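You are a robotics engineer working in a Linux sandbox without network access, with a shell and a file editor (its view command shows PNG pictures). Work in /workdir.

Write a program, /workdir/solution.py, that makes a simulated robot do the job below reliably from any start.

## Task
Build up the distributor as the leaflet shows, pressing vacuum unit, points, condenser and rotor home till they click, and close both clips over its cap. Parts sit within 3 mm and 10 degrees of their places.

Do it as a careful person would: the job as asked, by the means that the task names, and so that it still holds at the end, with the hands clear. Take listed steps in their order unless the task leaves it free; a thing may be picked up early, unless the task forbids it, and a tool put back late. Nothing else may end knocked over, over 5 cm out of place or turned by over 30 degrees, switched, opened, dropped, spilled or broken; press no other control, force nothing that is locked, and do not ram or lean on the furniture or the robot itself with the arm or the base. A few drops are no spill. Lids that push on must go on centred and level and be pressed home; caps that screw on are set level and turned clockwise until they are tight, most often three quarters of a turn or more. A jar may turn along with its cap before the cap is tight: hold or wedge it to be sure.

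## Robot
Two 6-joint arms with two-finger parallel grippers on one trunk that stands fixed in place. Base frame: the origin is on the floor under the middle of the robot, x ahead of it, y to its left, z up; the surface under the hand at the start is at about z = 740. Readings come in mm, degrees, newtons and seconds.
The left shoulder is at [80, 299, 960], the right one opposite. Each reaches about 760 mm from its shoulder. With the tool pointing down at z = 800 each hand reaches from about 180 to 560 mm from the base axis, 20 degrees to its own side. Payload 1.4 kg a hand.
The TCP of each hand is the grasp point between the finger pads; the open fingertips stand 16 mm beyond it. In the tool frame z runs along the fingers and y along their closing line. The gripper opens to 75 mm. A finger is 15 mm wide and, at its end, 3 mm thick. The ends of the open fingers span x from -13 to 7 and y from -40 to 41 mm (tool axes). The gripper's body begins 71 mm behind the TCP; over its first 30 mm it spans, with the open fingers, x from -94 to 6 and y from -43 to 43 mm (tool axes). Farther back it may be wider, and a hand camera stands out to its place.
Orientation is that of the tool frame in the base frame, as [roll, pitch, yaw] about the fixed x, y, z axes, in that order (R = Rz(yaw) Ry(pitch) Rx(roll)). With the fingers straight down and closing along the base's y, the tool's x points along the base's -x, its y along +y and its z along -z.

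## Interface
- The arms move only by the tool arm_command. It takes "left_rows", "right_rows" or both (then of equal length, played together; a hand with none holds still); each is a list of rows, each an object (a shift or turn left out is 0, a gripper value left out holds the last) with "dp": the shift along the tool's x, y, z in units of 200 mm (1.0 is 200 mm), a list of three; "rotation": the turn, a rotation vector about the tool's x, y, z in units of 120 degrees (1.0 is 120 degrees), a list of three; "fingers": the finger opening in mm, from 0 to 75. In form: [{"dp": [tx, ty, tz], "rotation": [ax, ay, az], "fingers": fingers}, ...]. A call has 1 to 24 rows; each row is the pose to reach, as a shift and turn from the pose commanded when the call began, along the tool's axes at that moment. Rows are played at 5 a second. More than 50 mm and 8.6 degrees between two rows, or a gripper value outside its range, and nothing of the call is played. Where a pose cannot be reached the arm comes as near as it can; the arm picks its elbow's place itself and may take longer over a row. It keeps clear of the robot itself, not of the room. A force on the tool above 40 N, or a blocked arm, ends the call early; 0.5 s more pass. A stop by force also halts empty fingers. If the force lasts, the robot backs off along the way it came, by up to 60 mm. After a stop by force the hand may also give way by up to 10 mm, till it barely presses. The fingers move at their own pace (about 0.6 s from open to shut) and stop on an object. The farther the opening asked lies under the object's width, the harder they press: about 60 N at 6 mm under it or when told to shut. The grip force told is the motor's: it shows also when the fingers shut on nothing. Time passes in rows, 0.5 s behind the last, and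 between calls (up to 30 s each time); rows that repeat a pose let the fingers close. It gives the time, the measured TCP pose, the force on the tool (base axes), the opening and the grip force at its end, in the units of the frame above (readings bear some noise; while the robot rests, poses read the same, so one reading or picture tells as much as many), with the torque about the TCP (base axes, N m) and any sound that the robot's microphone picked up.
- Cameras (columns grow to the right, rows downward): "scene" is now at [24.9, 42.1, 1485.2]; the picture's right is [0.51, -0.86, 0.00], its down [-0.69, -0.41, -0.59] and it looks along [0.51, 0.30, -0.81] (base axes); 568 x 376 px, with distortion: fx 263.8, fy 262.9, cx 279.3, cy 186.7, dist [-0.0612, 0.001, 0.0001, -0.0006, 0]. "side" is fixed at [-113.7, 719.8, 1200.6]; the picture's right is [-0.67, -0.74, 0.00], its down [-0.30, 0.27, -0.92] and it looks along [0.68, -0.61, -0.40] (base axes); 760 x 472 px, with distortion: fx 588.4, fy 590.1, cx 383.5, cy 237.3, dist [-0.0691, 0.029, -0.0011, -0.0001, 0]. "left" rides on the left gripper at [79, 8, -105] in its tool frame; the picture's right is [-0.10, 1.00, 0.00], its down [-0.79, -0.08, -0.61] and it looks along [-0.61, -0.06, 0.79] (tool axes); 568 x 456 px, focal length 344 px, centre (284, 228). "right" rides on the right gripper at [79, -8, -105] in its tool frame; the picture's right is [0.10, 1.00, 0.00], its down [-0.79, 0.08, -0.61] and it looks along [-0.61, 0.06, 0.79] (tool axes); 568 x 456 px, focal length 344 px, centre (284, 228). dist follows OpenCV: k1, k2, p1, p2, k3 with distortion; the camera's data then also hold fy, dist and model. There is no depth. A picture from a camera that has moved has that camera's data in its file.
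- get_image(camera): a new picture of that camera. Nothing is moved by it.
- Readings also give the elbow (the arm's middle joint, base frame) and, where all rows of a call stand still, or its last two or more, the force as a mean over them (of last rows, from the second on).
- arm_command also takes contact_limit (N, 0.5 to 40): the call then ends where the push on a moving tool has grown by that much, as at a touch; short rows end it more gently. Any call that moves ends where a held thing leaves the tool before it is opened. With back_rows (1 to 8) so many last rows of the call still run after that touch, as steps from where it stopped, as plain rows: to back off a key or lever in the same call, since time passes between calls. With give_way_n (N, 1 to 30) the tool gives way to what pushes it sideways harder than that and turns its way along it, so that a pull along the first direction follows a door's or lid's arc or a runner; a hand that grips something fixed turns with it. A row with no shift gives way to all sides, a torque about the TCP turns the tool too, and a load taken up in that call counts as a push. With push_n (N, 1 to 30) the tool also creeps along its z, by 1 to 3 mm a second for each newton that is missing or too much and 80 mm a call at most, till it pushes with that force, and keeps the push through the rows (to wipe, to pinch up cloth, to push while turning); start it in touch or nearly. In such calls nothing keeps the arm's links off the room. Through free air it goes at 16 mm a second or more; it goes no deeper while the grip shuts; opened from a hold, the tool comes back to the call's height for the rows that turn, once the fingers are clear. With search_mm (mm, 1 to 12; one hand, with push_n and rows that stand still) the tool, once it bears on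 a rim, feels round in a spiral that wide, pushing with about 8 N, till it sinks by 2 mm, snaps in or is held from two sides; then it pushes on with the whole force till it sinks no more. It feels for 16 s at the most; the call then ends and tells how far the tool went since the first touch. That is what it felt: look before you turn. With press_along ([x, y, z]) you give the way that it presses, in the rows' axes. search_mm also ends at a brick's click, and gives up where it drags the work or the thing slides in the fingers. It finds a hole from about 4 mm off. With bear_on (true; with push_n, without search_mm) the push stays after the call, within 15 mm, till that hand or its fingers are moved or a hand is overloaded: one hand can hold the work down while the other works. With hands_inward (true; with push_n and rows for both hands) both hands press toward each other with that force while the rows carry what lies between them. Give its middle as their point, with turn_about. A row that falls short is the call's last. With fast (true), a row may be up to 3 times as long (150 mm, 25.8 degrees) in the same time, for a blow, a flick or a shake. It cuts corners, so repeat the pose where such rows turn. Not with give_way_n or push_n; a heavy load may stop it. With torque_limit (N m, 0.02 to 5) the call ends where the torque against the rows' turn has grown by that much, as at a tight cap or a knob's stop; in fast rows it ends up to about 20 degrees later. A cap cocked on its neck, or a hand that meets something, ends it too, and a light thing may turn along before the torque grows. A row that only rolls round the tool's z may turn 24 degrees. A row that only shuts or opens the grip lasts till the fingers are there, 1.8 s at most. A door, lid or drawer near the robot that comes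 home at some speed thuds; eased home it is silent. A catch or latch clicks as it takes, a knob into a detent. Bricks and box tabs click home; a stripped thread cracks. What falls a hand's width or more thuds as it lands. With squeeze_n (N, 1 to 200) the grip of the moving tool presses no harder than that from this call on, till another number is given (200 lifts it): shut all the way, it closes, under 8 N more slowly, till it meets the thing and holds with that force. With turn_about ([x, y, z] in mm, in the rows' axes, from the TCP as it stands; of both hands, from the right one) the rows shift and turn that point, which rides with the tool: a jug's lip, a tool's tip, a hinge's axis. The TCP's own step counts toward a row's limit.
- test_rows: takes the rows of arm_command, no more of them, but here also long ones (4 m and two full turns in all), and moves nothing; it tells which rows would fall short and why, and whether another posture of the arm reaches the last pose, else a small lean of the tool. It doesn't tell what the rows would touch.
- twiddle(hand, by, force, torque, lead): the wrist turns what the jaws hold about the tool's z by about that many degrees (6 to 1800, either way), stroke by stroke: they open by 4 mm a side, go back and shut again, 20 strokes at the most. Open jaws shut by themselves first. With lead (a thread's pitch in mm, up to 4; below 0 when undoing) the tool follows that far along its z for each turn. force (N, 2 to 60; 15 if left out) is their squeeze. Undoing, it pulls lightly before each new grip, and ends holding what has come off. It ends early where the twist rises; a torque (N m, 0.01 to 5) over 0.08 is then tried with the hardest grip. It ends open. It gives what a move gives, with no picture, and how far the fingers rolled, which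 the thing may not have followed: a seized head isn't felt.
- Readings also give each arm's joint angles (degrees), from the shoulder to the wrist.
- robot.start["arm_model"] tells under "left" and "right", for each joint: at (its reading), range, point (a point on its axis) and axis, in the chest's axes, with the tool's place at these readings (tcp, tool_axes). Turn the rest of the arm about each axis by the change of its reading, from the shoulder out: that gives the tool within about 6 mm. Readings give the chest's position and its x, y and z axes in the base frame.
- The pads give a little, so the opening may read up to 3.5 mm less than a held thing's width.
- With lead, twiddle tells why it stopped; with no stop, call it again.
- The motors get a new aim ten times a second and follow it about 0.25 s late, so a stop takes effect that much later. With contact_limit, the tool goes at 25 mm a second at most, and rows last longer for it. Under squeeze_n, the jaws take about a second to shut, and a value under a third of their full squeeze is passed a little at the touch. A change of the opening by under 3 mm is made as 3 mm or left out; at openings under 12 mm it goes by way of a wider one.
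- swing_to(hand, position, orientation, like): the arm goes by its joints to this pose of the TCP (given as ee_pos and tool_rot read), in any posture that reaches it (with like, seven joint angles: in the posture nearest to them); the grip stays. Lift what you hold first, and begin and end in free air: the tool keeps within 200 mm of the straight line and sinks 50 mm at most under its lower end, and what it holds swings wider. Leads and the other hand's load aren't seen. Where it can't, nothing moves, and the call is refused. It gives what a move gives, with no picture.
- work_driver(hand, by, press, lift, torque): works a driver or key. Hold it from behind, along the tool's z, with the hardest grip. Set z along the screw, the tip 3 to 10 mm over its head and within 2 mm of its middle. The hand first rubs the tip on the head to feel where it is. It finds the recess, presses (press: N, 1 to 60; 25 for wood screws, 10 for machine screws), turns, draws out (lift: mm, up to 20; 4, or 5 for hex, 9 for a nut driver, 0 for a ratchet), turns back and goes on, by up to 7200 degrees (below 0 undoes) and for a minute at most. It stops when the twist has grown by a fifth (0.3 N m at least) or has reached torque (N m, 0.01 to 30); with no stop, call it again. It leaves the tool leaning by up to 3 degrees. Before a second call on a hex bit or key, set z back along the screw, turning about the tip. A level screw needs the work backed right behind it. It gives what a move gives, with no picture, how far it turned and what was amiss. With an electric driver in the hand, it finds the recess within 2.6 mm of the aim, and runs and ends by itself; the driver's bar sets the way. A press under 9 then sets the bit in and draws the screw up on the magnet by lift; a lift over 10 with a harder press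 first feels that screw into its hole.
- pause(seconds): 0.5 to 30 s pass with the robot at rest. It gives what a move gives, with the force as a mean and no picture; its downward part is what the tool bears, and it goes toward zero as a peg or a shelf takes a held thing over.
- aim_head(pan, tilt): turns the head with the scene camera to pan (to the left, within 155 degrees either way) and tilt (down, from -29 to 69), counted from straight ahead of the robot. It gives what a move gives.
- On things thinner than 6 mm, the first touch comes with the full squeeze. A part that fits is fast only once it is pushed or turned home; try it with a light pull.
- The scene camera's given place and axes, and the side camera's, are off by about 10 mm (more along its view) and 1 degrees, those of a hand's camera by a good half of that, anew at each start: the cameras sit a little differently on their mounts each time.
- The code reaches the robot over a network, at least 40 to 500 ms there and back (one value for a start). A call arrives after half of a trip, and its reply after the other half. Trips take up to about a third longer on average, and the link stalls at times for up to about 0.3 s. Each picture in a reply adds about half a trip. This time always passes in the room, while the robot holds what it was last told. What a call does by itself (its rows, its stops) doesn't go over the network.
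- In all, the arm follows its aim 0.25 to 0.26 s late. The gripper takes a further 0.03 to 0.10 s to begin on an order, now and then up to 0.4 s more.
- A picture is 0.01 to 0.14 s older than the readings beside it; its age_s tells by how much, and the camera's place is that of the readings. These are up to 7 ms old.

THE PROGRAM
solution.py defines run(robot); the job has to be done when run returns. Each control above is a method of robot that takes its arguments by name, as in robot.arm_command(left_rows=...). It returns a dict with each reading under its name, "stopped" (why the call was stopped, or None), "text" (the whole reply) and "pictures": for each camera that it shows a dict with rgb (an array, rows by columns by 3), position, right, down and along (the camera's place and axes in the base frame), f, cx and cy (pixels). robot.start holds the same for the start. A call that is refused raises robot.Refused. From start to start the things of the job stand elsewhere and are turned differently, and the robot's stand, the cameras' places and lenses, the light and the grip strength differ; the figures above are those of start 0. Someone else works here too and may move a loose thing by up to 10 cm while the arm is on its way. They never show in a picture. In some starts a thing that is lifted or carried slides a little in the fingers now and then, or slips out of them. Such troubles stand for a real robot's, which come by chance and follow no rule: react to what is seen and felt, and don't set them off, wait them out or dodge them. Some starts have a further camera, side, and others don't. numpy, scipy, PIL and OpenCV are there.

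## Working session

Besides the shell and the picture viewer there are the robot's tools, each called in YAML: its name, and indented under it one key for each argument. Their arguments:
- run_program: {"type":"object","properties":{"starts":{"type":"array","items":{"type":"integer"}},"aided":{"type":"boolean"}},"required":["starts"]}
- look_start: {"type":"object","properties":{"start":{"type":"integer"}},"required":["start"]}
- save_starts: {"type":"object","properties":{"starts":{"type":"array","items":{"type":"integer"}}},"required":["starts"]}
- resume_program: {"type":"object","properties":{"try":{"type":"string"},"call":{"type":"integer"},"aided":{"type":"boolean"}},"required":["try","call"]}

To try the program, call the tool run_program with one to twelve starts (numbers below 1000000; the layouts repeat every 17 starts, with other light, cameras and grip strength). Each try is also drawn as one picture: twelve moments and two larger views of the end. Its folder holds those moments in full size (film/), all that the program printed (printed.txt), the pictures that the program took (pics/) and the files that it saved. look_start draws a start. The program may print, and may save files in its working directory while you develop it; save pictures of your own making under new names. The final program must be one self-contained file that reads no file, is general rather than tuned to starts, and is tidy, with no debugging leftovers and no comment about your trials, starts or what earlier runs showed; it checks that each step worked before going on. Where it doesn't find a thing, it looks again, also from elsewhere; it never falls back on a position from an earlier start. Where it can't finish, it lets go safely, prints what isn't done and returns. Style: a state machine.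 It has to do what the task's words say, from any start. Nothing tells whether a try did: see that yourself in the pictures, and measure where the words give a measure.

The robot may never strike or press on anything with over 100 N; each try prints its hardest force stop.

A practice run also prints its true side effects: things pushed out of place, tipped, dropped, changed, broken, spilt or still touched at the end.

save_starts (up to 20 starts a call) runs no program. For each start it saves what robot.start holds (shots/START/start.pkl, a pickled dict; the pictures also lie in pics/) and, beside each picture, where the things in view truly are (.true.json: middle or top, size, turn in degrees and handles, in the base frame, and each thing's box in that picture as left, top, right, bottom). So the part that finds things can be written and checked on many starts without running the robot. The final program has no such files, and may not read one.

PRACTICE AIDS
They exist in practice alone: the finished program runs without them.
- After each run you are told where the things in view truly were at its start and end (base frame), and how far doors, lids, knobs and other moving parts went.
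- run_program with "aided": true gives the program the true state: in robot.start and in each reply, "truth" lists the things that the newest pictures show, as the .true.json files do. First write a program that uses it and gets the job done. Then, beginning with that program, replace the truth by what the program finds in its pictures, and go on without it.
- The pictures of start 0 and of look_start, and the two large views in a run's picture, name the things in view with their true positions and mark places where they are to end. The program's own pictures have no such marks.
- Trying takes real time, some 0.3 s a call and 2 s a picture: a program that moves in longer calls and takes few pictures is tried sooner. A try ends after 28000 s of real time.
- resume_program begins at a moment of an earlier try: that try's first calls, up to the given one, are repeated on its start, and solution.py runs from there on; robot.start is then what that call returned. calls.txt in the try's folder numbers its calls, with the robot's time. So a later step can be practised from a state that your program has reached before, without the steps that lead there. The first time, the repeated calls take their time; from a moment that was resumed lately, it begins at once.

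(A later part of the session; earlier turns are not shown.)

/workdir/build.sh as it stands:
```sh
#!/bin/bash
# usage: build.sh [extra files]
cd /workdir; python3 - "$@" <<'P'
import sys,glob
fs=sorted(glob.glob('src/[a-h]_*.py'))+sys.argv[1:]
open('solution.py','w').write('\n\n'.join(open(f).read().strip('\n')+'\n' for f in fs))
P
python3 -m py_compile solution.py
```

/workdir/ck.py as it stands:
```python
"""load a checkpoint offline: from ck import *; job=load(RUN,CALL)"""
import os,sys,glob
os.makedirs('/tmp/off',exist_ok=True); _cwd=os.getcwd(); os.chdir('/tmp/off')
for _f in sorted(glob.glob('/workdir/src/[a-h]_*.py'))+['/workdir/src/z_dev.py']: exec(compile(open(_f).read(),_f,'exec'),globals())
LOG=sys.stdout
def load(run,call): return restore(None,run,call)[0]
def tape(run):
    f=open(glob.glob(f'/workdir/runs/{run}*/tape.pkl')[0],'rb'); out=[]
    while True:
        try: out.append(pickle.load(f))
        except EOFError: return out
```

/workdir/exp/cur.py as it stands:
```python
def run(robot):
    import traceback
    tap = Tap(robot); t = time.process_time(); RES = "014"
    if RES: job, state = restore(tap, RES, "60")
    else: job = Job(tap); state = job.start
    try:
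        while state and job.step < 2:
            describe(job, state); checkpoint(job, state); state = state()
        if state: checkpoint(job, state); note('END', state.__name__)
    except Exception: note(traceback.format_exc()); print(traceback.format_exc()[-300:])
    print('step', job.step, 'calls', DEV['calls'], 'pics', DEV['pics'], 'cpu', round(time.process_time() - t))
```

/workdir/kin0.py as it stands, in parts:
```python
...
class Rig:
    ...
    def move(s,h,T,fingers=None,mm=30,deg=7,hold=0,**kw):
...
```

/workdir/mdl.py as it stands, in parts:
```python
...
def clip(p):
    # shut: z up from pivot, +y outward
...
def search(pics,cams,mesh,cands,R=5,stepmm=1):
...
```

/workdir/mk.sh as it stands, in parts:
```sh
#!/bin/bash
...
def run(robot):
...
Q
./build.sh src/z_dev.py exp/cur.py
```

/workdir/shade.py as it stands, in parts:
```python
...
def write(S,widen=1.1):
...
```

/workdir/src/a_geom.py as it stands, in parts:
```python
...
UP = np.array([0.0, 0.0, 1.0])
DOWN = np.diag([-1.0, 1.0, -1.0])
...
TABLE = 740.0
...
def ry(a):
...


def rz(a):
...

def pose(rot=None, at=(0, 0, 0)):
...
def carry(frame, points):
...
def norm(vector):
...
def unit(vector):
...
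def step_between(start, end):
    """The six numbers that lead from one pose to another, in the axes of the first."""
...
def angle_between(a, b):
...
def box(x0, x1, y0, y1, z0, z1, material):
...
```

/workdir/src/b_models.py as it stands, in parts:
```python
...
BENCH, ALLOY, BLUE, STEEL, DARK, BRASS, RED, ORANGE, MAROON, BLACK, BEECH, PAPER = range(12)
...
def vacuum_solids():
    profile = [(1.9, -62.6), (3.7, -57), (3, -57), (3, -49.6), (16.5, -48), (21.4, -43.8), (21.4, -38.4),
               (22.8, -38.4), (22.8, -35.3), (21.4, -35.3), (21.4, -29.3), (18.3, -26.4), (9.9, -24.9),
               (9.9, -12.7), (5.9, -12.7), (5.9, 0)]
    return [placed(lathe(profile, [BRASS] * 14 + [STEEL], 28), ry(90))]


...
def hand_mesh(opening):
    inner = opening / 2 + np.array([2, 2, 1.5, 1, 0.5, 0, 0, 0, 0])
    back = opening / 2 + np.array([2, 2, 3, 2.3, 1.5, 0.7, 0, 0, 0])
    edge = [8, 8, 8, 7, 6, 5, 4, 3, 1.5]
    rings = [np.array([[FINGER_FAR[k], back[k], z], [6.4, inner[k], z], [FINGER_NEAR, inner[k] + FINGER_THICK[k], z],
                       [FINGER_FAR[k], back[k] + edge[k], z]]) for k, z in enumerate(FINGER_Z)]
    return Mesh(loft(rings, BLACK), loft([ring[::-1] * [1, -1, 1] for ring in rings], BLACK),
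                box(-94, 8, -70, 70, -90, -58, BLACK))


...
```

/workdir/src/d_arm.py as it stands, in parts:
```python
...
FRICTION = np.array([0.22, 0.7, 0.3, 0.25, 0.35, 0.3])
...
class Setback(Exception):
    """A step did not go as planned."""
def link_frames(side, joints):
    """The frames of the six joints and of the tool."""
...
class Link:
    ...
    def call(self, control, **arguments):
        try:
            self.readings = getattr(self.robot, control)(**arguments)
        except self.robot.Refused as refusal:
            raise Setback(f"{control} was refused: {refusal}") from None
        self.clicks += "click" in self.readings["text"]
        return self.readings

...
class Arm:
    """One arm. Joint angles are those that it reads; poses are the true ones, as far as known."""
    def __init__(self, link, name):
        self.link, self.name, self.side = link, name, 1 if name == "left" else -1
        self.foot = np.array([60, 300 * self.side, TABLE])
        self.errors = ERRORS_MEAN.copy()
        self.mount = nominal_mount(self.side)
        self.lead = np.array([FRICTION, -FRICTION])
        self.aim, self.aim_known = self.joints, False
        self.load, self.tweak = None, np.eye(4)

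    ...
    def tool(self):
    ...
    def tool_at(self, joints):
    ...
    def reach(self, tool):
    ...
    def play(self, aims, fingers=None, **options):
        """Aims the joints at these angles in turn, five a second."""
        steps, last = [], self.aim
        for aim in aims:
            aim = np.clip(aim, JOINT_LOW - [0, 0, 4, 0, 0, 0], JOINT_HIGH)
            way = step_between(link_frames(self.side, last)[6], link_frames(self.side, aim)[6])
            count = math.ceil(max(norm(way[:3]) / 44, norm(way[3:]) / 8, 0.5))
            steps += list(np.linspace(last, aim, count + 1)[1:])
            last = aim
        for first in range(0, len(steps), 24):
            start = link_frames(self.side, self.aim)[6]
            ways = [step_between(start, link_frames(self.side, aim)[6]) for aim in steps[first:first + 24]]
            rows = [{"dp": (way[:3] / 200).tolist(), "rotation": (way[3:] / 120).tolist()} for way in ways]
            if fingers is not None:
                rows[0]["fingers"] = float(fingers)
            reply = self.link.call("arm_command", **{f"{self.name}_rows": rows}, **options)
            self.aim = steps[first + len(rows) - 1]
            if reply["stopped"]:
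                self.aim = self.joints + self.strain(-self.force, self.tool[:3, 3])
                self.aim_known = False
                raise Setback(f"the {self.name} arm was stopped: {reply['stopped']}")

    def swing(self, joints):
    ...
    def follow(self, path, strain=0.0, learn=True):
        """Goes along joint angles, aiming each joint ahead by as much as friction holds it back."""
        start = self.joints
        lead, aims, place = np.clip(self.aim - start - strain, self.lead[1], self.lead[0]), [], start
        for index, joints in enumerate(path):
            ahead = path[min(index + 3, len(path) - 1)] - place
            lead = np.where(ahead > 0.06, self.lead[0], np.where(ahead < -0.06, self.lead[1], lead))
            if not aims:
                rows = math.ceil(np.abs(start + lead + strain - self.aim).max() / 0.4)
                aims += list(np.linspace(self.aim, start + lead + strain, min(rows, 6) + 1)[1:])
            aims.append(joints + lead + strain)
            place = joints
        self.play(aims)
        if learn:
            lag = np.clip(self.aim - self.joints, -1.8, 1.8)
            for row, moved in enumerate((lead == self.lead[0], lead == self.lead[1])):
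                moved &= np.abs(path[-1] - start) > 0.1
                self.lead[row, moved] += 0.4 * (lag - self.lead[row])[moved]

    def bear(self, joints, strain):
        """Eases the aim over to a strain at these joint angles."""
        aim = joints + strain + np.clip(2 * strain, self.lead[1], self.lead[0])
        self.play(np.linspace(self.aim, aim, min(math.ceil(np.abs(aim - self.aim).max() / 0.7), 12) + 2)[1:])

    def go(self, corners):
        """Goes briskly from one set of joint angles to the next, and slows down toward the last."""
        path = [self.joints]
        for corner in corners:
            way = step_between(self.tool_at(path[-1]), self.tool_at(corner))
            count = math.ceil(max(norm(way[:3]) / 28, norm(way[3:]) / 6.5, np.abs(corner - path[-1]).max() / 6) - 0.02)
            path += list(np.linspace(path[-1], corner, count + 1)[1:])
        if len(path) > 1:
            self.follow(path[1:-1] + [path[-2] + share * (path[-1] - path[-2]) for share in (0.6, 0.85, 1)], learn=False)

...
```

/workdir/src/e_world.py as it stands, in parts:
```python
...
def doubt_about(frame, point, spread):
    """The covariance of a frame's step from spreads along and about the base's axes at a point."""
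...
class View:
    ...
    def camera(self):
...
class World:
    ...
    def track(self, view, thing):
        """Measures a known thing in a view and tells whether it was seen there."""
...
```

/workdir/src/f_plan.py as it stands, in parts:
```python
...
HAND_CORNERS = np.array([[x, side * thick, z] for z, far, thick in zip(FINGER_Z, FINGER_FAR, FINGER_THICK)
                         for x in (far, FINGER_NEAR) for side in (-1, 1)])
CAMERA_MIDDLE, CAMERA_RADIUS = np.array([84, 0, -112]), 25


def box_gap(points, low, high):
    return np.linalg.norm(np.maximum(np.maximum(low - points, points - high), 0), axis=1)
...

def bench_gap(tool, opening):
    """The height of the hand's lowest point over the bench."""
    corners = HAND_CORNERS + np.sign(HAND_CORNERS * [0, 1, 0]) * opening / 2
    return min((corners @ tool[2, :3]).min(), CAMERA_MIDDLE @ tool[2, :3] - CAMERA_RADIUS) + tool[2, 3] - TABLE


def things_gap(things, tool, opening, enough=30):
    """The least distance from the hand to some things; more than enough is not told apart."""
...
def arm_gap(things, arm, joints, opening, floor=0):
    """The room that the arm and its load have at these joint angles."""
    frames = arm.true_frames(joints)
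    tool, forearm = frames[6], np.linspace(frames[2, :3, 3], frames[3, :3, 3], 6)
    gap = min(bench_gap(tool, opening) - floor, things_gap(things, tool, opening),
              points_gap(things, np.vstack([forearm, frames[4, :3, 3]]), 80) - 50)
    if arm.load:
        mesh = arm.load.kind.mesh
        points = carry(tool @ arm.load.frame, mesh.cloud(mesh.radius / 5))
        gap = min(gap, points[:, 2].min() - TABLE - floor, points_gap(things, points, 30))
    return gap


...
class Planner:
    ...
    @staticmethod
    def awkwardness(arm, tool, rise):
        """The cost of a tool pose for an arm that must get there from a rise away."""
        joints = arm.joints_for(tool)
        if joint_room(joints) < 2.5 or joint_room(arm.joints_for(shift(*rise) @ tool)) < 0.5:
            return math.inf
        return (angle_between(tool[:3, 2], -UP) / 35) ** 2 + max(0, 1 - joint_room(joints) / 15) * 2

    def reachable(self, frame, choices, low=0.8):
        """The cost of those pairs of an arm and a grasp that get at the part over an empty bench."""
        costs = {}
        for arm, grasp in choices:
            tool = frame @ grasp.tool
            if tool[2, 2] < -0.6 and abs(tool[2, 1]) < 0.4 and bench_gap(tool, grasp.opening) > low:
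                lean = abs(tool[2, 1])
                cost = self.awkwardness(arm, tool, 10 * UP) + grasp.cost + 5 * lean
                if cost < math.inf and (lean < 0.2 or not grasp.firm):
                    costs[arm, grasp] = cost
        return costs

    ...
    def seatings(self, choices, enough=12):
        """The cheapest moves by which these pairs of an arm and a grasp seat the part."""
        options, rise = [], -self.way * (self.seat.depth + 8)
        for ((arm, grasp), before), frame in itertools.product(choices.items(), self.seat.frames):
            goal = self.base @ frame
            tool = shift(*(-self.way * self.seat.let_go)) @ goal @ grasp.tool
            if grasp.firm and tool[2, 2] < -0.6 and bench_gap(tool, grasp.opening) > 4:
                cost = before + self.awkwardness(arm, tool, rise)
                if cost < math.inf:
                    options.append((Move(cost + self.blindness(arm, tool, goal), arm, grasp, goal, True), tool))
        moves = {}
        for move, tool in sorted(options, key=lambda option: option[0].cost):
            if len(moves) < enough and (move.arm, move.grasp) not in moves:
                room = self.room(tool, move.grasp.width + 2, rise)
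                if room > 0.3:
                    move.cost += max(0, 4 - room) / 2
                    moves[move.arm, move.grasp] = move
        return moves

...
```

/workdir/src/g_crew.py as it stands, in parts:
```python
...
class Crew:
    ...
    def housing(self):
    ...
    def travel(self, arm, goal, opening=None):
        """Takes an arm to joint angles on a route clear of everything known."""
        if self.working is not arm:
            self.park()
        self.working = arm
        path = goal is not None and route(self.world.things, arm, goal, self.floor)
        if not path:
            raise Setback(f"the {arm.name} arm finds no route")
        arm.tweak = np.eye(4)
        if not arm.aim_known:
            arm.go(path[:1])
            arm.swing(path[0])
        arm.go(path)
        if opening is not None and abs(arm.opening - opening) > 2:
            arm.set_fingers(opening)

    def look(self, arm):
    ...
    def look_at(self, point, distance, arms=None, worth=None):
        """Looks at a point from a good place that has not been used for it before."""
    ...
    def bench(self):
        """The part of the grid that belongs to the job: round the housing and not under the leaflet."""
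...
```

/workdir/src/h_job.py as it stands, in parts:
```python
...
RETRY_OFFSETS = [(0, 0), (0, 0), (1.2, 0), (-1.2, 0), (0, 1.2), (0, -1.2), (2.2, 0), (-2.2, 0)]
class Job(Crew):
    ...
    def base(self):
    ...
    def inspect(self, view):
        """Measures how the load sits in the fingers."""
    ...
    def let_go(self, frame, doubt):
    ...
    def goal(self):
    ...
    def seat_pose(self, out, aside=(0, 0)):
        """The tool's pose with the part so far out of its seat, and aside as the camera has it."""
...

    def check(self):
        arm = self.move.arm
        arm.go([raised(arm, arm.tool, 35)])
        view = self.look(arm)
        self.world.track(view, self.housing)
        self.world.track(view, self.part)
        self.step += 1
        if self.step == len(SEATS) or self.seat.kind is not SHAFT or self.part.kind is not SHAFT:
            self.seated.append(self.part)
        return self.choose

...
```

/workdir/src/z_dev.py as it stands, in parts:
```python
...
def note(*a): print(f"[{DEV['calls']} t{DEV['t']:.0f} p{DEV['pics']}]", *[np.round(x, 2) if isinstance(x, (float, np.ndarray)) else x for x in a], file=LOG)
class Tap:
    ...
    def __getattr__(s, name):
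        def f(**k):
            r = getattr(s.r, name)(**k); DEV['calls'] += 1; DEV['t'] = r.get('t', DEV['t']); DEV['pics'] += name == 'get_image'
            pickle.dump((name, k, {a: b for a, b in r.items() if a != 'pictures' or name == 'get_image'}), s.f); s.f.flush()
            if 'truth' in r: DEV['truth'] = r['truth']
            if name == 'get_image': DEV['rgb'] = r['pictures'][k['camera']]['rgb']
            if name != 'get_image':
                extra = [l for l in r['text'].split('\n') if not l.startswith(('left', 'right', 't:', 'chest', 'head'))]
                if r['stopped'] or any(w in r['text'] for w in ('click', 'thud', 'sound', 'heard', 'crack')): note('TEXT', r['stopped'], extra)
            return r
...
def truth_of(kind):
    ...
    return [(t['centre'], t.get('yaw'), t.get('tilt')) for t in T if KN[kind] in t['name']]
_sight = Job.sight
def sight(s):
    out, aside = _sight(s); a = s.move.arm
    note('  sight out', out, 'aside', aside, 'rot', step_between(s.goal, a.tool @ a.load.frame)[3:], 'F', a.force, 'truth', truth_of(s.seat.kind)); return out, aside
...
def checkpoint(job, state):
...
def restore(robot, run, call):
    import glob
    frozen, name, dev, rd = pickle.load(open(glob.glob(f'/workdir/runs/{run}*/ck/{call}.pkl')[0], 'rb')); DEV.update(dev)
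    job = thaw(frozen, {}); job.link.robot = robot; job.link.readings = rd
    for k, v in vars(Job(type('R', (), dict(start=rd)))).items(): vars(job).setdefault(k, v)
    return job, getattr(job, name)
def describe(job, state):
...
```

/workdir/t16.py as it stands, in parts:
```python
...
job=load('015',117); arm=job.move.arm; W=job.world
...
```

View /workdir/v/a.png

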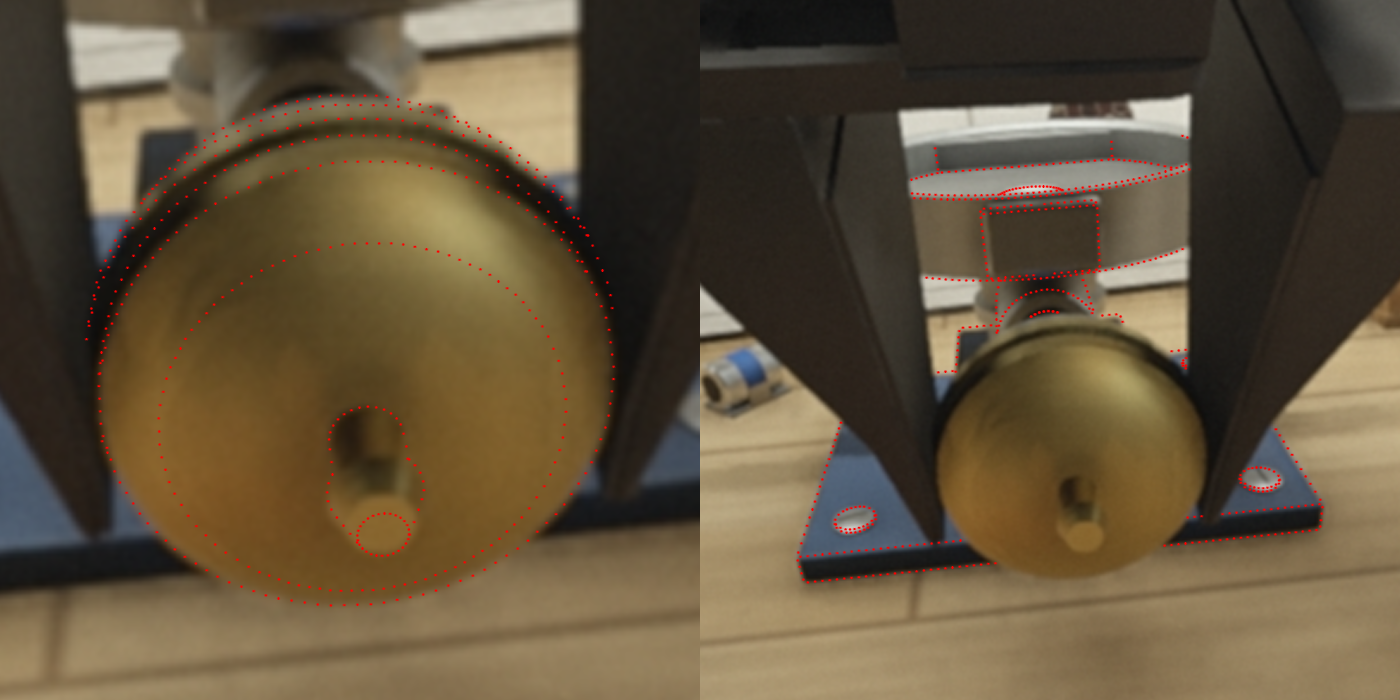

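```bash
cd /workdir && python3 - <<'P'
s=open('src/b_models.py').read()
s=s.replace('''[(1.9, -62.6), (3.7, -57), (3, -57), (3, -49.6), (16.5, -48), (21.4, -43.8), (21.4, -38.4),
               (22.8, -38.4), (22.8, -35.3), (21.4, -35.3), (21.4, -29.3),''','''[(2.1, -62.6), (3.7, -57), (3, -57), (3, -49.6), (16.5, -48), (21.9, -43.8), (21.9, -38.4),
               (22.6, -38.4), (22.6, -35.3), (21.9, -35.3), (21.9, -29.3),''').replace('box(-94, 8, -70, 70, -90, -58, BLACK)','box(-94, 8, -70, 70, -90, -64, BLACK)')
open('src/b_models.py','w').write(s)
s=open('src/d_arm.py').read()
s=s.replace('''self.clicks += "click" in self.readings["text"]''','''self.clicks += any(sound in str(self.readings.get("heard")) for sound in ("snap", "click"))''')
a=s.index('    def bear('); b=s.index('    def go(')
s=s[:a]+'''    def bear(self, joints, force, point, peaks=(1,)):
        """Eases the aim over to press at these joint angles with a force, times each peak in turn."""
        aims = [self.aim]
        for peak in peaks:
            strain = self.strain(peak * force, point)
            aim = joints + strain + np.clip(2 * strain, self.lead[1], self.lead[0])
            aims += list(np.linspace(aims[-1], aim, min(math.ceil(np.abs(aim - aims[-1]).max() / 0.7), 6) + 2)[1:])
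        self.play(aims[1:])

'''+s[b:]
s=s.replace('''self.lead[row, moved] += 0.4 * (lag - self.lead[row])[moved]''','''self.lead[row, moved] += (self.novelty[row] * (lag - self.lead[row]))[moved]
                self.novelty[row, moved] = np.maximum(0.35, 0.6 * self.novelty[row, moved])''')
s=s.replace('''        self.lead = np.array([FRICTION, -FRICTION])
''','''        self.lead, self.novelty = np.array([FRICTION, -FRICTION]), np.full((2, 6), 0.75)
''')
s=s.replace('''        path = [self.joints]
        for corner''','''        path, self.novelty = [self.joints], np.full((2, 6), 0.75)
        for corner''')
s=s.replace('''        if not path''','''        if not path''')
open('src/d_arm.py','w').write(s)
s=open('src/h_job.py').read()
a=s.index('    def sight('); b=s.index('    def check(')
s=s[:a]+'''    def offset(self, aside=(0, 0)):
        """How far the load is out of its seat, and how far off the line that leads there."""
        arm = self.move.arm
        miss = ((arm.tool - self.seat_pose(0, aside)) @ arm.load.frame)[:3, 3]
        return -miss @ self.way, norm(np.cross(miss, self.way))

    def sight(self):
        """Measures the load and its base."""
        view = self.look(self.move.arm)
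        self.inspect(view)
        if not any([self.world.track(view, thing) for thing in dict.fromkeys([self.housing, self.base])]):
            raise Setback("the housing is not seen from the seat")

    def hold_at(self, gap, aside=(0, 0), slack=0.6):
        """Brings the load onto the line into its seat, a gap before the mouth."""
        for _ in range(3):
            self.move.arm.glide(self.seat_pose(self.seat.depth + gap, aside))
            if self.offset(aside)[1] < slack:
                break

    def line_up(self):
        """Brings the part before the mouth of its seat."""
        arm = self.move.arm
        self.travel(arm, arm.reach(self.seat_pose(self.seat.depth + 20)))
        self.hold_at(13, slack=3)
        self.sight()
        return self.insert

    def push(self, force, out, peaks=(1,)):
        """Presses the load along its way, at a place so far out of its seat."""
        arm = self.move.arm
        arm.bear(arm.reach(self.seat_pose(out)), force * self.way, self.goal[:3, 3], peaks)

    def insert(self):
        """Slides the part in, and tries again a little aside where it stays on the rim."""
        arm, seat = self.move.arm, self.seat
        for aside in RETRY_OFFSETS:
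            self.hold_at(7, aside, 1.5)
            self.sight()
            self.hold_at(3, aside)
            arm.glide(self.seat_pose(max(seat.depth - 8, seat.let_go - 2), aside), 0.8, learn=False)
            self.sight()
            if self.offset()[0] < seat.depth - 1.5:
                return self.press
            self.hold_at(11, slack=5)
        raise Setback(f"the {seat.kind.name} does not go in")

    def press(self):
        """Presses the part home and lets go of it."""
        arm, seat, clicks = self.move.arm, self.seat, self.link.clicks
        arm.glide(self.seat_pose(seat.let_go), 2, learn=False)
        self.push(4, seat.let_go)
        for force in (10, 14, 18, 22, 26) if seat.clicks else ():
            self.push(4, 0, (force / 4, force / 4, force / 4, 1))
            if self.link.clicks > clicks:
                break
        self.push(0, self.offset()[0] + 1)
        self.sight()
        self.let_go(self.goal, doubt_about(self.goal, self.goal[:3, 3], [1, 1, 2, 2, 2, 5]))
        return self.check

'''+s[b:]
open('src/h_job.py','w').write(s)
s=open('src/z_dev.py').read()
a=s.index('_sight = Job.sight'); b=s.index('KINDS =')
s=s[:a]+'''def miss_of(s): a = s.move.arm; return s.base.frame[:3, :3].T @ (a.tool @ a.load.frame - s.goal)[:3, 3]
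_sight = Job.sight
def sight(s):
    _sight(s); a = s.move.arm
    note('  SIGHT miss', miss_of(s), 'rot', step_between(s.goal, a.tool @ a.load.frame)[3:].round(1), 'F', a.force, 'truth', truth_of(s.seat.kind))
Job.sight = sight
_push = Job.push
def push(s, force, out, peaks=(1,)):
    _push(s, force, out, peaks); note('  push', force * max(peaks), 'miss', miss_of(s), 'F', s.move.arm.force, 'clicks', s.link.clicks)
Job.push = push
_glide = Arm.glide
def glide(s, goal, *a, **k):
    _glide(s, goal, *a, **k); note('    glide', (s.tool - goal)[:3, 3].round(1), 'lag', s.aim - s.joints)
Arm.glide = glide
'''+s[b:]
s=s.replace('''if r['stopped'] or any(w in r['text'] for w in ('click', 'thud', 'sound', 'heard', 'crack')): note('TEXT', r['stopped'], extra)''','''if r['stopped'] or r.get('heard'): note('TEXT', r['stopped'], r.get('heard'))''')
s=s.replace('''    return job, getattr(job, name)''','''    for a in job.arms:
        for k, v in vars(Arm(job.link, a.name)).items(): vars(a).setdefault(k, v)
    return job, getattr(job, name)''')
s+='''
def gallery(job, n=5):
    """extra close views of the assembly"""
    used = []
    def worth(arm, joints):
        cam = arm.tool_at(joints) @ arm.mount; d = unit(cam[:3, 3] - point)
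        return min([angle_between(d, u) for u in used] + [50]) / 8
    for k in range(n):
        point = carry(job.housing.frame, (-25 if job.step == 1 else 0, 0, 65 if job.step < 3 else 90))
        v = job.look_at(point, 175 if k % 2 == 0 else 210, None, worth) or job.look_at(point, 240, None, worth)
        if v:
            used.append(unit(v.camera[:3, 3] - point))
            for t in [job.housing] + job.seated: job.world.track(v, t)
'''
open('src/z_dev.py','w').write(s)
P
python3 t16.py | cut -c1-130; ./mk.sh 3 014 60
```

```text
['stopped', 'text', 't', 'chest position', 'chest axes', 'head pan, tilt', 'heard', 'stops so far', 'stopped in row 8 (left hand)'
0 free rel [-92.84   1.28  52.69] model housing [-93.99   1.65  52.07] truth [-91.   2.  52.] depth [  2.21   3.18 143.32] [  2.05
1 free rel [-79.78  -0.76  50.7 ] model housing [-79.74   0.88  50.15] truth [-78.   0.  50.] depth [  2.09   3.2  143.08] [  2.05
3 free rel [-78.16   2.51  50.37] model housing [-79.34   2.22  50.07] truth [-76.   3.  50.] depth [  2.17   3.15 143.14] [  2.05
16 free rel [-65.17  -0.2   56.92] model housing [-63.95   1.13  55.72] truth [-64.   0.  56.] depth [  2.12   2.83 143.06] [  2.0
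{'name': 'vacuum unit', 'centre': [399.0, 25.0, 796.0], 'size': [45.0, 45.0, 63.0], 'yaw': -90.0, 'tilt': 86, 'foot_top_z': [771.0
```

resume_program:
  try: "014_start4"
  call: 60
  aided: true

```text
start 4: the program ran to its end; ended at 225 s after 30 calls; force stops 0; side effects: none; picture: runs/018_start4/film.png
truly, at the start (base frame, mm): breaker plate middle [256.0, 61.0, 749.0], turned 56.0 degrees; distributor shaft middle [355.0, -79.0, 762.0], turned 32.0 degrees; advance weight middle [384.0, -300.0, 744.0], turned 70.0 degrees; advance weight middle [406.0, -226.0, 744.0], turned -147.0 degrees; distributor cap middle [649.0, -316.0, 790.0], turned 119.0 degrees; vacuum unit middle [395.0, 190.0, 763.0], turned -72.0 degrees; breaker points middle [419.0, 285.0, 747.0], turned 0.0 degrees; condenser middle [521.0, 125.0, 748.0], turned 48.0 degrees; rotor middle [343.0, 54.0, 749.0], turned -88.0 degrees; right spring clip middle [463.0, -56.0, 812.0], turned to 75.0 degrees (shut 0.0, open 75.0); left spring clip middle [463.0, 107.0, 812.0], turned to 75.0 degrees (shut 0.0, open 75.0); distributor leaflet middle [682.0, 48.0, 873.0], turned -85.0 degrees
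truly, at the end (base frame, mm): breaker plate middle [256.0, 61.0, 749.0], turned 56.0 degrees; distributor shaft middle [355.0, -79.0, 762.0], turned 32.0 degrees; advance weight middle [384.0, -300.0, 744.0], turned 70.0 degrees; advance weight middle [406.0, -226.0, 744.0], turned -147.0 degrees; distributor cap middle [649.0, -316.0, 790.0], turned 119.0 degrees; vacuum unit middle [401.0, 25.0, 794.0], turned -90.0 degrees; breaker points middle [419.0, 285.0, 747.0], turned 0.0 degrees; condenser middle [521.0, 125.0, 748.0], turned 48.0 degrees; rotor middle [343.0, 54.0, 749.0], turned -88.0 degrees; left spring clip middle [463.0, 107.0, 812.0], turned to 75.0 degrees (shut 0.0, open 75.0); right spring clip middle [463.0, -56.0, 812.0], turned to 75.0 degrees (shut 0.0, open 75.0); brass thrust washer middle [348.0, -585.0, 744.0], turned -90.0 degrees; zinc anode middle [348.0, -660.0, 747.0], turned -90.0 degrees; new propeller middle [473.0, -650.0, 757.0], turned -90.0 degrees; distributor leaflet middle [682.0, 48.0, 873.0], turned -85.0 degrees
truly, parts that move: right spring clip turns from 0 (shut) to 75 (open) degrees: 75 at the start, 75 to 75 on the way, 75 at the end; left spring clip turns from 0 (shut) to 75 (open) degrees: 75 at the start, 75 to 75 on the way, 75 at the end
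nt(job, state); state = state()
                                                          ~~~~~^^
  File "solution.py", line 1786, in grip
    raise Setback(f"the fingers did not close on the {part.kind.name} as they should")
<run_path>.Setback: the fingers did not close on the plate as they should

step 1 calls 90 pics 31 cpu 2
```

```bash
cd /workdir && cat > lg.sh <<'P'
#!/bin/bash
# lg.sh RUN [pattern to drop]
grep -v "${2:-saw . housing}" /workdir/runs/$1*/log.txt | sed -e 's/  */ /g' -e 's/\[ /[/g' -e 's/ noise.*//' -e 's/ t[0-9]* p/ p/' | cut -c1-190
P
chmod +x lg.sh; ./lg.sh 018 | head -120
```

```text
[60 p24] STATE line_up vacuum unit left tilt 23/24 w45.6 cost 1.2 final True from [396.83 192.05 762.13] to [434.84 26.46 794.04]
[62 p24] glide [-0.4 0.1 -2.3] lag [-0.26 0.28 -0.43 -0.03 -0.25 -0.23]
[63 p25] held vacuum unit 0.37 0.69 1.00 vs prior [0.36 0.37 0.24 -0.22 1.54 -1.52] open 44.4
[63 p25] SIGHT miss [-29.8 1.08 -3.22] rot [0.4 1.8 0.8] F [-2.8 2.1 -0.1] truth [([375.0, 25.0, 792.0], -91.0, 91)]
[63 p25] STATE insert 
[64 p25] glide [0.6 0.5 0.1] lag [-0.16 0.24 -0.27 -0.5 0.29 -0.46]
[65 p26] held vacuum unit 0.40 0.62 1.00 vs prior [-1.23 0.03 1.16 0.19 -1.28 -0.65] open 44.4
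[65 p26] SIGHT miss [-17.36 -0.6 1.72] rot [0.1 -2.7 -0.6] F [-2.2 1.4 0.4] truth [([386.0, 25.0, 794.0], -91.0, 92)]
[66 p26] glide [-1.5 0.8 -1. ] lag [-0.28 0.43 -0.74 0.41 -0.31 0.24]
[67 p26] glide [-0.8 0.5 -0.3] lag [-0.27 0.39 -0.54 0.24 -0.3 0.19]
[68 p26] glide [0.9 -0.8 0.1] lag [-0.22 0.22 -0.18 -0.58 -0.27 0. ]
[69 p26] glide [-3.3 0.1 0.1] lag [-0.46 0.74 -1.04 0.24 -0.2 -0.71]
[70 p27] held vacuum unit 0.39 0.54 1.00 vs prior [-1.14 0.03 1.16 -0.14 -0.77 -0.62] open 44.4
[70 p27] SIGHT miss [-8.14 0.3 -0.39] rot [0.2 0.7 0.2] F [-1.2 1. -0.4] truth [([395.0, 25.0, 794.0], -90.0, 89)]
[70 p27] STATE press 
[71 p27] glide [-2.9 0.2 -0.1] lag [-0.45 0.35 -0.34 -1.34 -0.2 -0.5 ]
[72 p27] push 4 miss [-1.31 0.35 0.22] F [-5.8 -0.3 -0.8] clicks 0
[73 p27] push 10.0 miss [-1.31 0.05 0.61] F [-4.7 -0.5 -0.9] clicks 0
[74 p27] push 14.0 miss [-1.29 0.07 1.13] F [-4. -0.9 -0.8] clicks 0
[75 p27] TEXT None snap
[75 p27] push 18.0 miss [0.1 0.16 0.75] F [-4. -0.9 -2.5] clicks 1
[76 p27] push 0 miss [-1.65 0.28 0.16] F [1.4 -1.4 0.1] clicks 1
[77 p28] held vacuum unit 0.40 0.59 1.00 vs prior [-1.15 0.03 1.15 0.05 -1.33 -0.55] open 44.4
[77 p28] SIGHT miss [-1.32 0.68 0.41] rot [-0.2 -0.3 0.5] F [1.4 -1.4 0.1] truth [([401.0, 25.0, 794.0], -90.0, 90)]
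[79 p28] glide [-0.4 0.2 -0.7] lag [-0.05 -0.81 -0.47 0.23 0. -0.22]
[79 p28] STATE check 
[81 p29] saw l vacuum unit 0.43 0.55 0.98 at [402.85 26.49 793.65] miss [-0.78 0.02 -0.47 0.19 0.17 -0.06]
[81 p29] STATE choose 
[81 p29] STATE approach plate left tilt 0/0 w23.2 cost 0.0 final True from [257.46 62.65 748.86] to [465.66 26.47 814.01]
[85 p30] saw l plate 0.55 0.75 0.99 at [256.08 60.52 749.12] miss [0.02 0.06 1.26 0.35 -0.16 -0. ]
[85 p30] STATE grip 
[86 p30] glide [0.5 2.6 34. ] lag [0.48 6.35 1.68 -7.56 -0.44 1.03]
[87 p31] saw l plate 0.54 0.75 0.99 at [256.04 60.55 749.16] miss [-0.04 0.24 0.71 0.2 -0.08 0.07]
[89 p31] glide [-4.9 9.6 52.7] lag [0.53 11.58 2.22 -13.15 -0.53 1.43]
[90 p31] Traceback (most recent call last):
 File "solution.py", line 2058, in run
 describe(job, state); checkpoint(job, state); state = state()
 ~~~~~^^
 File "solution.py", line 1786, in grip
 raise Setback(f"the fingers did not close on the {part.kind.name} as they should")
<run_path>.Setback: the fingers did not close on the plate as they should
```

```bash
cd /workdir && python3 - <<'P'
from ck import *
T=tape('018')
for n,k,r in T[-8:]:
    if n!='get_image': print(len(k.get('left_rows',[])),r['left_ee_pos'],r['left_tool_rot'],r['left_joint angles'],r['left_wrist_force'],[l for l in r['text'].split('\n') if not l.startswith(('left_','right','t:','chest','head','left joints'))])
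P
ls runs/018_start4/film | tail -2
```

```text
9 [255.4, 71.7, 811.3] [-177.4, 0.9, 26.2] [57.5, 19.2, 0.0, 123.1, 40.4, 89.4, -96.4] [0.0, 0.7, 0.1] []
4 [254.7, 73.0, 809.9] [-177.4, 1.0, 26.1] [57.4, 19.2, 0.0, 123.6, 40.0, 89.3, -96.5] [-0.1, 0.3, -0.2] []
12 [254.7, 72.4, 809.0] [-177.5, 1.0, 26.1] [57.4, 19.3, 0.0, 123.7, 39.6, 89.3, -96.5] [-0.1, 0.2, 1.2] ["left hand out of reach, approached as far as the arm can: row 4 (row 4: the arm would meet the robot's body; short by 3.0 mm and 0.0 degrees)"]
24 [249.5, 79.4, 810.0] [-176.7, 1.2, 26.2] [57.5, 18.3, 0.0, 124.9, 40.3, 89.2, -96.3] [0.8, 0.6, 0.0] []
17 [249.5, 79.4, 810.0] [-176.6, 1.2, 26.2] [57.6, 18.3, 0.0, 124.9, 40.3, 89.2, -96.3] [0.5, 0.1, 1.2] ["left hand out of reach, approached as far as the arm can: row 3 (row 3: the arm would meet the robot's body; short by 4.0 mm and 0.0 degrees)"]
4 [249.2, 79.3, 809.8] [-176.6, 1.3, 26.2] [57.5, 18.3, 0.0, 124.9, 40.3, 89.1, -96.4] [0.1, 0.3, -0.1] []
10_225s.png
11_225s.png
```

View /workdir/runs/018_start4/film/11_225s.png

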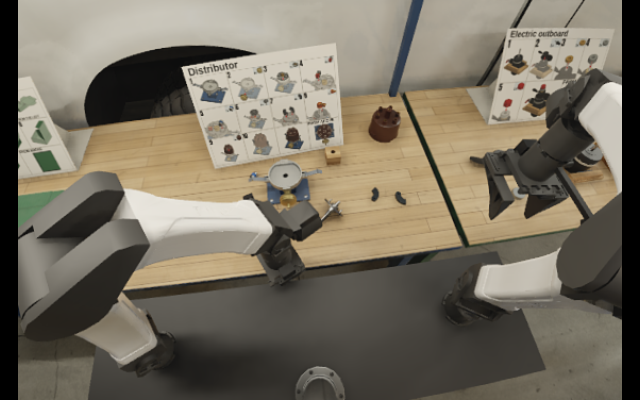

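```bash
cd /workdir && cat > exp/e10.py <<'P'
def run(robot):
    import re
    tap = Tap(robot); job, state = restore(tap, '018', 81); arm = job.arms[0]
    start = link_frames(1, arm.aim)[6]; first = True
    for y, yaw, tilt in ((60, 0, 0), (60, -150, 0), (60, -90, 0), (60, 0, 30), (60, 0, -25), (450, 150, 0), (520, 0, 0), (-30, -150, 0)):
        out = []
        for z in (755, 790, 830, 870, 910, 950, 1000):
            xs = np.arange(340, 100, -10.); rows = []
            for x in xs:
                w = step_between(start, pose(rz(yaw) @ ry(-tilt) @ DOWN, (x, y, z))); rows.append(dict(dp=(w[:3] / 200).tolist(), rotation=(w[3:] / 120).tolist()))
            try: r = tap.test_rows(left_rows=rows)
            except robot.Refused as e: out.append(str(e)[:60]); continue
            if first: note(r['text'][:700]); first = False
            m = re.search(r'row (\d+): ([^;]*);', r['text'])
            out.append((z, int(xs[int(m[1]) - 1]), m[2][-12:]) if m else (z, r['text'][:80]))
        note(y, yaw, tilt, out)
P
./build.sh src/z_dev.py exp/e10.py
```

```text
(no output)
```

resume_program:
  try: "018_start4"
  call: 81

```text
start 4: the program ran to its end; ended at 211 s after 56 calls; force stops 0; side effects: none; picture: runs/019_start4/film.png
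truly, at the start (base frame, mm): breaker plate middle [256.0, 61.0, 749.0], turned 56.0 degrees; distributor shaft middle [355.0, -79.0, 762.0], turned 32.0 degrees; advance weight middle [384.0, -300.0, 744.0], turned 70.0 degrees; advance weight middle [406.0, -226.0, 744.0], turned -147.0 degrees; distributor cap middle [649.0, -316.0, 790.0], turned 119.0 degrees; vacuum unit middle [395.0, 190.0, 763.0], turned -72.0 degrees; breaker points middle [419.0, 285.0, 747.0], turned 0.0 degrees; condenser middle [521.0, 125.0, 748.0], turned 48.0 degrees; rotor middle [343.0, 54.0, 749.0], turned -88.0 degrees; right spring clip middle [463.0, -56.0, 812.0], turned to 75.0 degrees (shut 0.0, open 75.0); left spring clip middle [463.0, 107.0, 812.0], turned to 75.0 degrees (shut 0.0, open 75.0); distributor leaflet middle [682.0, 48.0, 873.0], turned -85.0 degrees
truly, at the end (base frame, mm): breaker plate middle [256.0, 61.0, 749.0], turned 56.0 degrees; distributor shaft middle [355.0, -79.0, 762.0], turned 32.0 degrees; advance weight middle [384.0, -300.0, 744.0], turned 70.0 degrees; advance weight middle [406.0, -226.0, 744.0], turned -147.0 degrees; distributor cap middle [649.0, -316.0, 790.0], turned 119.0 degrees; vacuum unit middle [401.0, 25.0, 794.0], turned -90.0 degrees; breaker points middle [419.0, 285.0, 747.0], turned 0.0 degrees; condenser middle [521.0, 125.0, 748.0], turned 48.0 degrees; rotor middle [343.0, 54.0, 749.0], turned -88.0 degrees; left spring clip middle [463.0, 107.0, 812.0], turned to 75.0 degrees (shut 0.0, open 75.0); right spring clip middle [463.0, -56.0, 812.0], turned to 75.0 degrees (shut 0.0, open 75.0); distributor leaflet middle [682.0, 48.0, 873.0], turned -85.0 degrees; brass thrust washer middle [348.0, -585.0,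 744.0], turned -90.0 degrees; zinc anode middle [348.0, -660.0, 747.0], turned -90.0 degrees; new propeller middle [473.0, -650.0, 757.0], turned -90.0 degrees
truly, parts that move: right spring clip turns from 0 (shut) to 75 (open) degrees: 75 at the start, 75 to 75 on the way, 75 at the end; left spring clip turns from 0 (shut) to 75 (open) degrees: 75 at the start, 75 to 75 on the way, 75 at the end
```

```bash
cd /workdir && cut -c1-700 runs/019*/log.txt
```

```text
[82 t0 p29] left hand would fall short: row 19, 20, 21, 22, 23, 24 (row 19: the arm would meet the robot's body; short by 11.0 mm and 0.0 degrees; no clear posture reaches the last pose from here)
[88 t0 p29] 60 0 0 [(755, 160, "robot's body"), (790, 160, "robot's body"), (830, 160, "robot's body"), (870, 160, "robot's body"), (910, 'every row is in reach'), (950, 'every row is in reach'), (1000, 'every row is in reach')]
[95 t0 p29] 60 -150 0 [(755, 260, "robot's body"), (790, 260, "robot's body"), (830, 220, "robot's body"), (870, 180, "robot's body"), (910, 'every row is in reach'), (950, 'every row is in reach'), (1000, 'every row is in reach')]
[102 t0 p29] 60 -90 0 [(755, 210, "robot's body"), (790, 210, "robot's body"), (830, 200, "robot's body"), (870, 190, "robot's body"), (910, 'every row is in reach'), (950, 'every row is in reach'), (1000, 'every row is in reach')]
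[109 t0 p29] 60 0 30 [(755, 310, "robot's body"), (790, 310, "robot's body"), (830, 180, "robot's body"), (870, 160, "robot's body"), (910, 'every row is in reach'), (950, 'every row is in reach'), (1000, 'every row is in reach')]
[116 t0 p29] 60 0 -25 [(755, 150, "robot's body"), (790, 160, "robot's body"), (830, 170, "robot's body"), (870, 170, "robot's body"), (910, 340, 'he shoulder)'), (950, 340, 'he shoulder)'), (1000, 340, 'he shoulder)')]
[123 t0 p29] 450 150 0 [(755, 240, "robot's body"), (790, 240, "robot's body"), (830, 220, "robot's body"), (870, 180, "robot's body"), (910, 'every row is in reach'), (950, 'every row is in reach'), (1000, 'every row is in reach')]
[130 t0 p29] 520 0 0 [(755, 'every row is in reach'), (790, 'every row is in reach'), (830, 'every row is in reach'), (870, 'every row is in reach'), (910, 'every row is in reach'), (950, 'every row is in reach'), (1000, 'every row is in reach')]
[137 t0 p29] -30 -150 0 [(755, 260, "robot's body"), (790, 260, "robot's body"), (830, 220, "robot's body"), (870, 180, "robot's body"), (910, 'every row is in reach'), (950, 'every row is in reach'), (1000, 340, 'he shoulder)')]
```

```bash
cd /workdir && cat > exp/e10.py <<'P'
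def run(robot):
    import re
    tap = Tap(robot); job, state = restore(tap, '018', 81); arm = job.arms[0]
    start = link_frames(1, arm.aim)[6]
    def probe(yaw, tilt, a, b):
        ps = np.linspace(a, b, 24); rows = []
        for p in ps:
            w = step_between(start, pose(rz(yaw) @ ry(-tilt) @ DOWN, p)); rows.append(dict(dp=(w[:3] / 200).tolist(), rotation=(w[3:] / 120).tolist()))
        r = tap.test_rows(left_rows=rows); m = re.search(r'row (\d+): ([^;]*);', r['text'])
        note(yaw, tilt, (ps[int(m[1]) - 1].round(0), m[2][-12:]) if m else r['text'][:80])
    for tilt in (-10, 0, 10, 20, 30): probe(0, tilt, (215, 40, 830), (215, 40, 715))
    probe(0, 0, (130, 40, 915), (130, 40, 846)); probe(0, 0, (190, 40, 780), (144, 40, 780))
    probe(-90, 0, (235, 40, 780), (189, 40, 780)); probe(-170, 0, (290, -30, 760), (244, -30, 760))
    probe(0, 30, (335, 40, 760), (289, 40, 760)); probe(0, 45, (345, 40, 760), (299, 40, 760)); probe(0, 15, (325, 40, 760), (279, 40, 760))
    probe(0, 0, (130, 560, 800), (130, 445, 800))
    probe(0, 0, (200, 20, 950), (50, 20, 950))
P
./build.sh src/z_dev.py exp/e10.py
```

```text
(no output)
```

resume_program:
  try: "018_start4"
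  call: 81

```text
start 4: the program ran to its end; ended at 205 s after 14 calls; force stops 0; side effects: none; picture: runs/020_start4/film.png
truly, at the start (base frame, mm): breaker plate middle [256.0, 61.0, 749.0], turned 56.0 degrees; distributor shaft middle [355.0, -79.0, 762.0], turned 32.0 degrees; advance weight middle [384.0, -300.0, 744.0], turned 70.0 degrees; advance weight middle [406.0, -226.0, 744.0], turned -147.0 degrees; distributor cap middle [649.0, -316.0, 790.0], turned 119.0 degrees; vacuum unit middle [395.0, 190.0, 763.0], turned -72.0 degrees; breaker points middle [419.0, 285.0, 747.0], turned 0.0 degrees; condenser middle [521.0, 125.0, 748.0], turned 48.0 degrees; rotor middle [343.0, 54.0, 749.0], turned -88.0 degrees; right spring clip middle [463.0, -56.0, 812.0], turned to 75.0 degrees (shut 0.0, open 75.0); left spring clip middle [463.0, 107.0, 812.0], turned to 75.0 degrees (shut 0.0, open 75.0); distributor leaflet middle [682.0, 48.0, 873.0], turned -85.0 degrees
truly, at the end (base frame, mm): breaker plate middle [256.0, 61.0, 749.0], turned 56.0 degrees; distributor shaft middle [355.0, -79.0, 762.0], turned 32.0 degrees; advance weight middle [384.0, -300.0, 744.0], turned 70.0 degrees; advance weight middle [406.0, -226.0, 744.0], turned -147.0 degrees; distributor cap middle [649.0, -316.0, 790.0], turned 119.0 degrees; vacuum unit middle [401.0, 25.0, 794.0], turned -90.0 degrees; breaker points middle [419.0, 285.0, 747.0], turned 0.0 degrees; condenser middle [521.0, 125.0, 748.0], turned 48.0 degrees; rotor middle [343.0, 54.0, 749.0], turned -88.0 degrees; left spring clip middle [463.0, 107.0, 812.0], turned to 75.0 degrees (shut 0.0, open 75.0); right spring clip middle [463.0, -56.0, 812.0], turned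 to 75.0 degrees (shut 0.0, open 75.0); distributor leaflet middle [682.0, 48.0, 873.0], turned -85.0 degrees; brass thrust washer middle [348.0, -585.0, 744.0], turned -90.0 degrees; zinc anode middle [348.0, -660.0, 747.0], turned -90.0 degrees; new propeller middle [473.0, -650.0, 757.0], turned -90.0 degrees
truly, parts that move: right spring clip turns from 0 (shut) to 75 (open) degrees: 75 at the start, 75 to 75 on the way, 75 at the end; left spring clip turns from 0 (shut) to 75 (open) degrees: 75 at the start, 75 to 75 on the way, 75 at the end
```

```bash
cd /workdir && cut -c1-200 runs/020*/log.txt
```

```text
[82 t0 p29] 0 -10 (array([215.,  40., 735.]), "robot's body")
[83 t0 p29] 0 0 (array([215.,  40., 750.]), "robot's body")
[84 t0 p29] 0 10 (array([215.,  40., 765.]), "robot's body")
[85 t0 p29] 0 20 (array([215.,  40., 785.]), "robot's body")
[86 t0 p29] 0 30 (array([215.,  40., 810.]), "robot's body")
[87 t0 p29] 0 0 (array([130.,  40., 870.]), "robot's body")
[88 t0 p29] 0 0 (array([168.,  40., 780.]), "robot's body")
[89 t0 p29] -90 0 (array([217.,  40., 780.]), "robot's body")
[90 t0 p29] -170 0 (array([262., -30., 760.]), "robot's body")
[91 t0 p29] 0 30 (array([309.,  40., 760.]), "robot's body")
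[92 t0 p29] 0 45 (array([317.,  40., 760.]), "robot's body")
[93 t0 p29] 0 15 (array([291.,  40., 760.]), "robot's body")
[94 t0 p29] 0 0 (array([130., 560., 800.]), "robot's body")
[95 t0 p29] 0 0 (array([ 76.,  20., 950.]), "robot's body")
```

```bash
cd /workdir && python3 - <<'P'
s=open('src/f_plan.py').read()
s=s.replace('''CAMERA_MIDDLE, CAMERA_RADIUS = np.array([84, 0, -112]), 25
''','''CAMERA_MIDDLE, CAMERA_RADIUS = np.array([84, 0, -112]), 25
CAMERA_CORNERS = np.array([[x, y, z] for x, z in ((92, -103), (105, -116)) for y in (-25, 25)])
STAND_FRONT, STAND_TOP = 161, 856
''')
s=s.replace('''def bench_gap(tool, opening):
    """The height of the hand's lowest point over the bench."""
    corners = HAND_CORNERS + np.sign(HAND_CORNERS * [0, 1, 0]) * opening / 2
    return min((corners @ tool[2, :3]).min(), CAMERA_MIDDLE @ tool[2, :3] - CAMERA_RADIUS) + tool[2, 3] - TABLE
''','''def hand_corners(opening):
    return HAND_CORNERS + np.sign(HAND_CORNERS * [0, 1, 0]) * opening / 2


def bench_gap(tool, opening):
    """The height of the hand's lowest point over the bench."""
    lowest = min((hand_corners(opening) @ tool[2, :3]).min(), CAMERA_MIDDLE @ tool[2, :3] - CAMERA_RADIUS)
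    return lowest + tool[2, 3] - TABLE


def stand_gap(arm, joints, opening):
    """The room between the hand and the robot's own stand, as the robot reckons it."""
    x, _, z = carry(link_frames(arm.side, joints)[6], np.vstack([hand_corners(opening), CAMERA_CORNERS])).T
    return np.maximum(x - STAND_FRONT, z - STAND_TOP).min()
''')
s=s.replace('''    gap = min(bench_gap(tool, opening) - floor, things_gap(things, tool, opening),
''','''    gap = min(bench_gap(tool, opening) - floor, things_gap(things, tool, opening), stand_gap(arm, joints, opening) - 4,
''')
s=s.replace('''    def awkwardness(arm, tool, rise):''','''    def awkwardness(arm, tool, opening, rise):''')
s=s.replace('''            return math.inf
        return (angle''','''            return math.inf
        if tool[0, 3] < 350 and stand_gap(arm, joints, opening) < 12:
            return math.inf
        return (angle''')
s=s.replace('self.awkwardness(arm, tool, 10 * UP)','self.awkwardness(arm, tool, grasp.opening, 10 * UP)').replace('self.awkwardness(arm, tool, rise)','self.awkwardness(arm, tool, grasp.opening, rise)')
open('src/f_plan.py','w').write(s)
s=open('src/d_arm.py').read()
s=s.replace('''            if reply["stopped"]:
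                self.aim = self.joints + self.strain(-self.force, self.tool[:3, 3])
                self.aim_known = False
                raise Setback(f"the {self.name} arm was stopped: {reply['stopped']}")
''','''            if reply["stopped"] or "out of reach" in reply["text"]:
                self.aim, self.aim_known = self.joints, False
                raise Setback(f"the {self.name} arm was stopped: {reply['stopped'] or 'out of reach'}")
''')
open('src/d_arm.py','w').write(s)
s=open('src/z_dev.py').read()
s=s.replace('''if r['stopped'] or r.get('heard'): note('TEXT', r['stopped'], r.get('heard'))''','''if r['stopped'] or r.get('heard') or 'out of reach' in r['text']: note('TEXT', r['stopped'], r.get('heard'), [l for l in extra if 'reach' in l], [l for l in r['text'].split('\\n') if 'out of reach' in l])''')
open('src/z_dev.py','w').write(s)
s=open('mk.sh').read()
s=s.replace("describe(job, state); checkpoint(job, state); state = state()","describe(job, state); checkpoint(job, state); was = state.__name__; state = state()\n            if was == 'check' and \"$GALLERY\": gallery(job)")
open('mk.sh','w').write(s)
P
GALLERY=1 ./mk.sh 4 018 81; ls runs/018*/ck
```

```text
60.pkl
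63.pkl
70.pkl
79.pkl
81.pkl
85.pkl
```

```bash
cd /workdir && python3 - <<'P'
s=open('src/z_dev.py').read()
s=s.replace("    return job, getattr(job, name)","    return job, getattr(job, 'choose' if name == 'approach' else name)")
open('src/z_dev.py','w').write(s)
P
GALLERY=1 ./mk.sh 4 018 81
```

```text
(no output)
```

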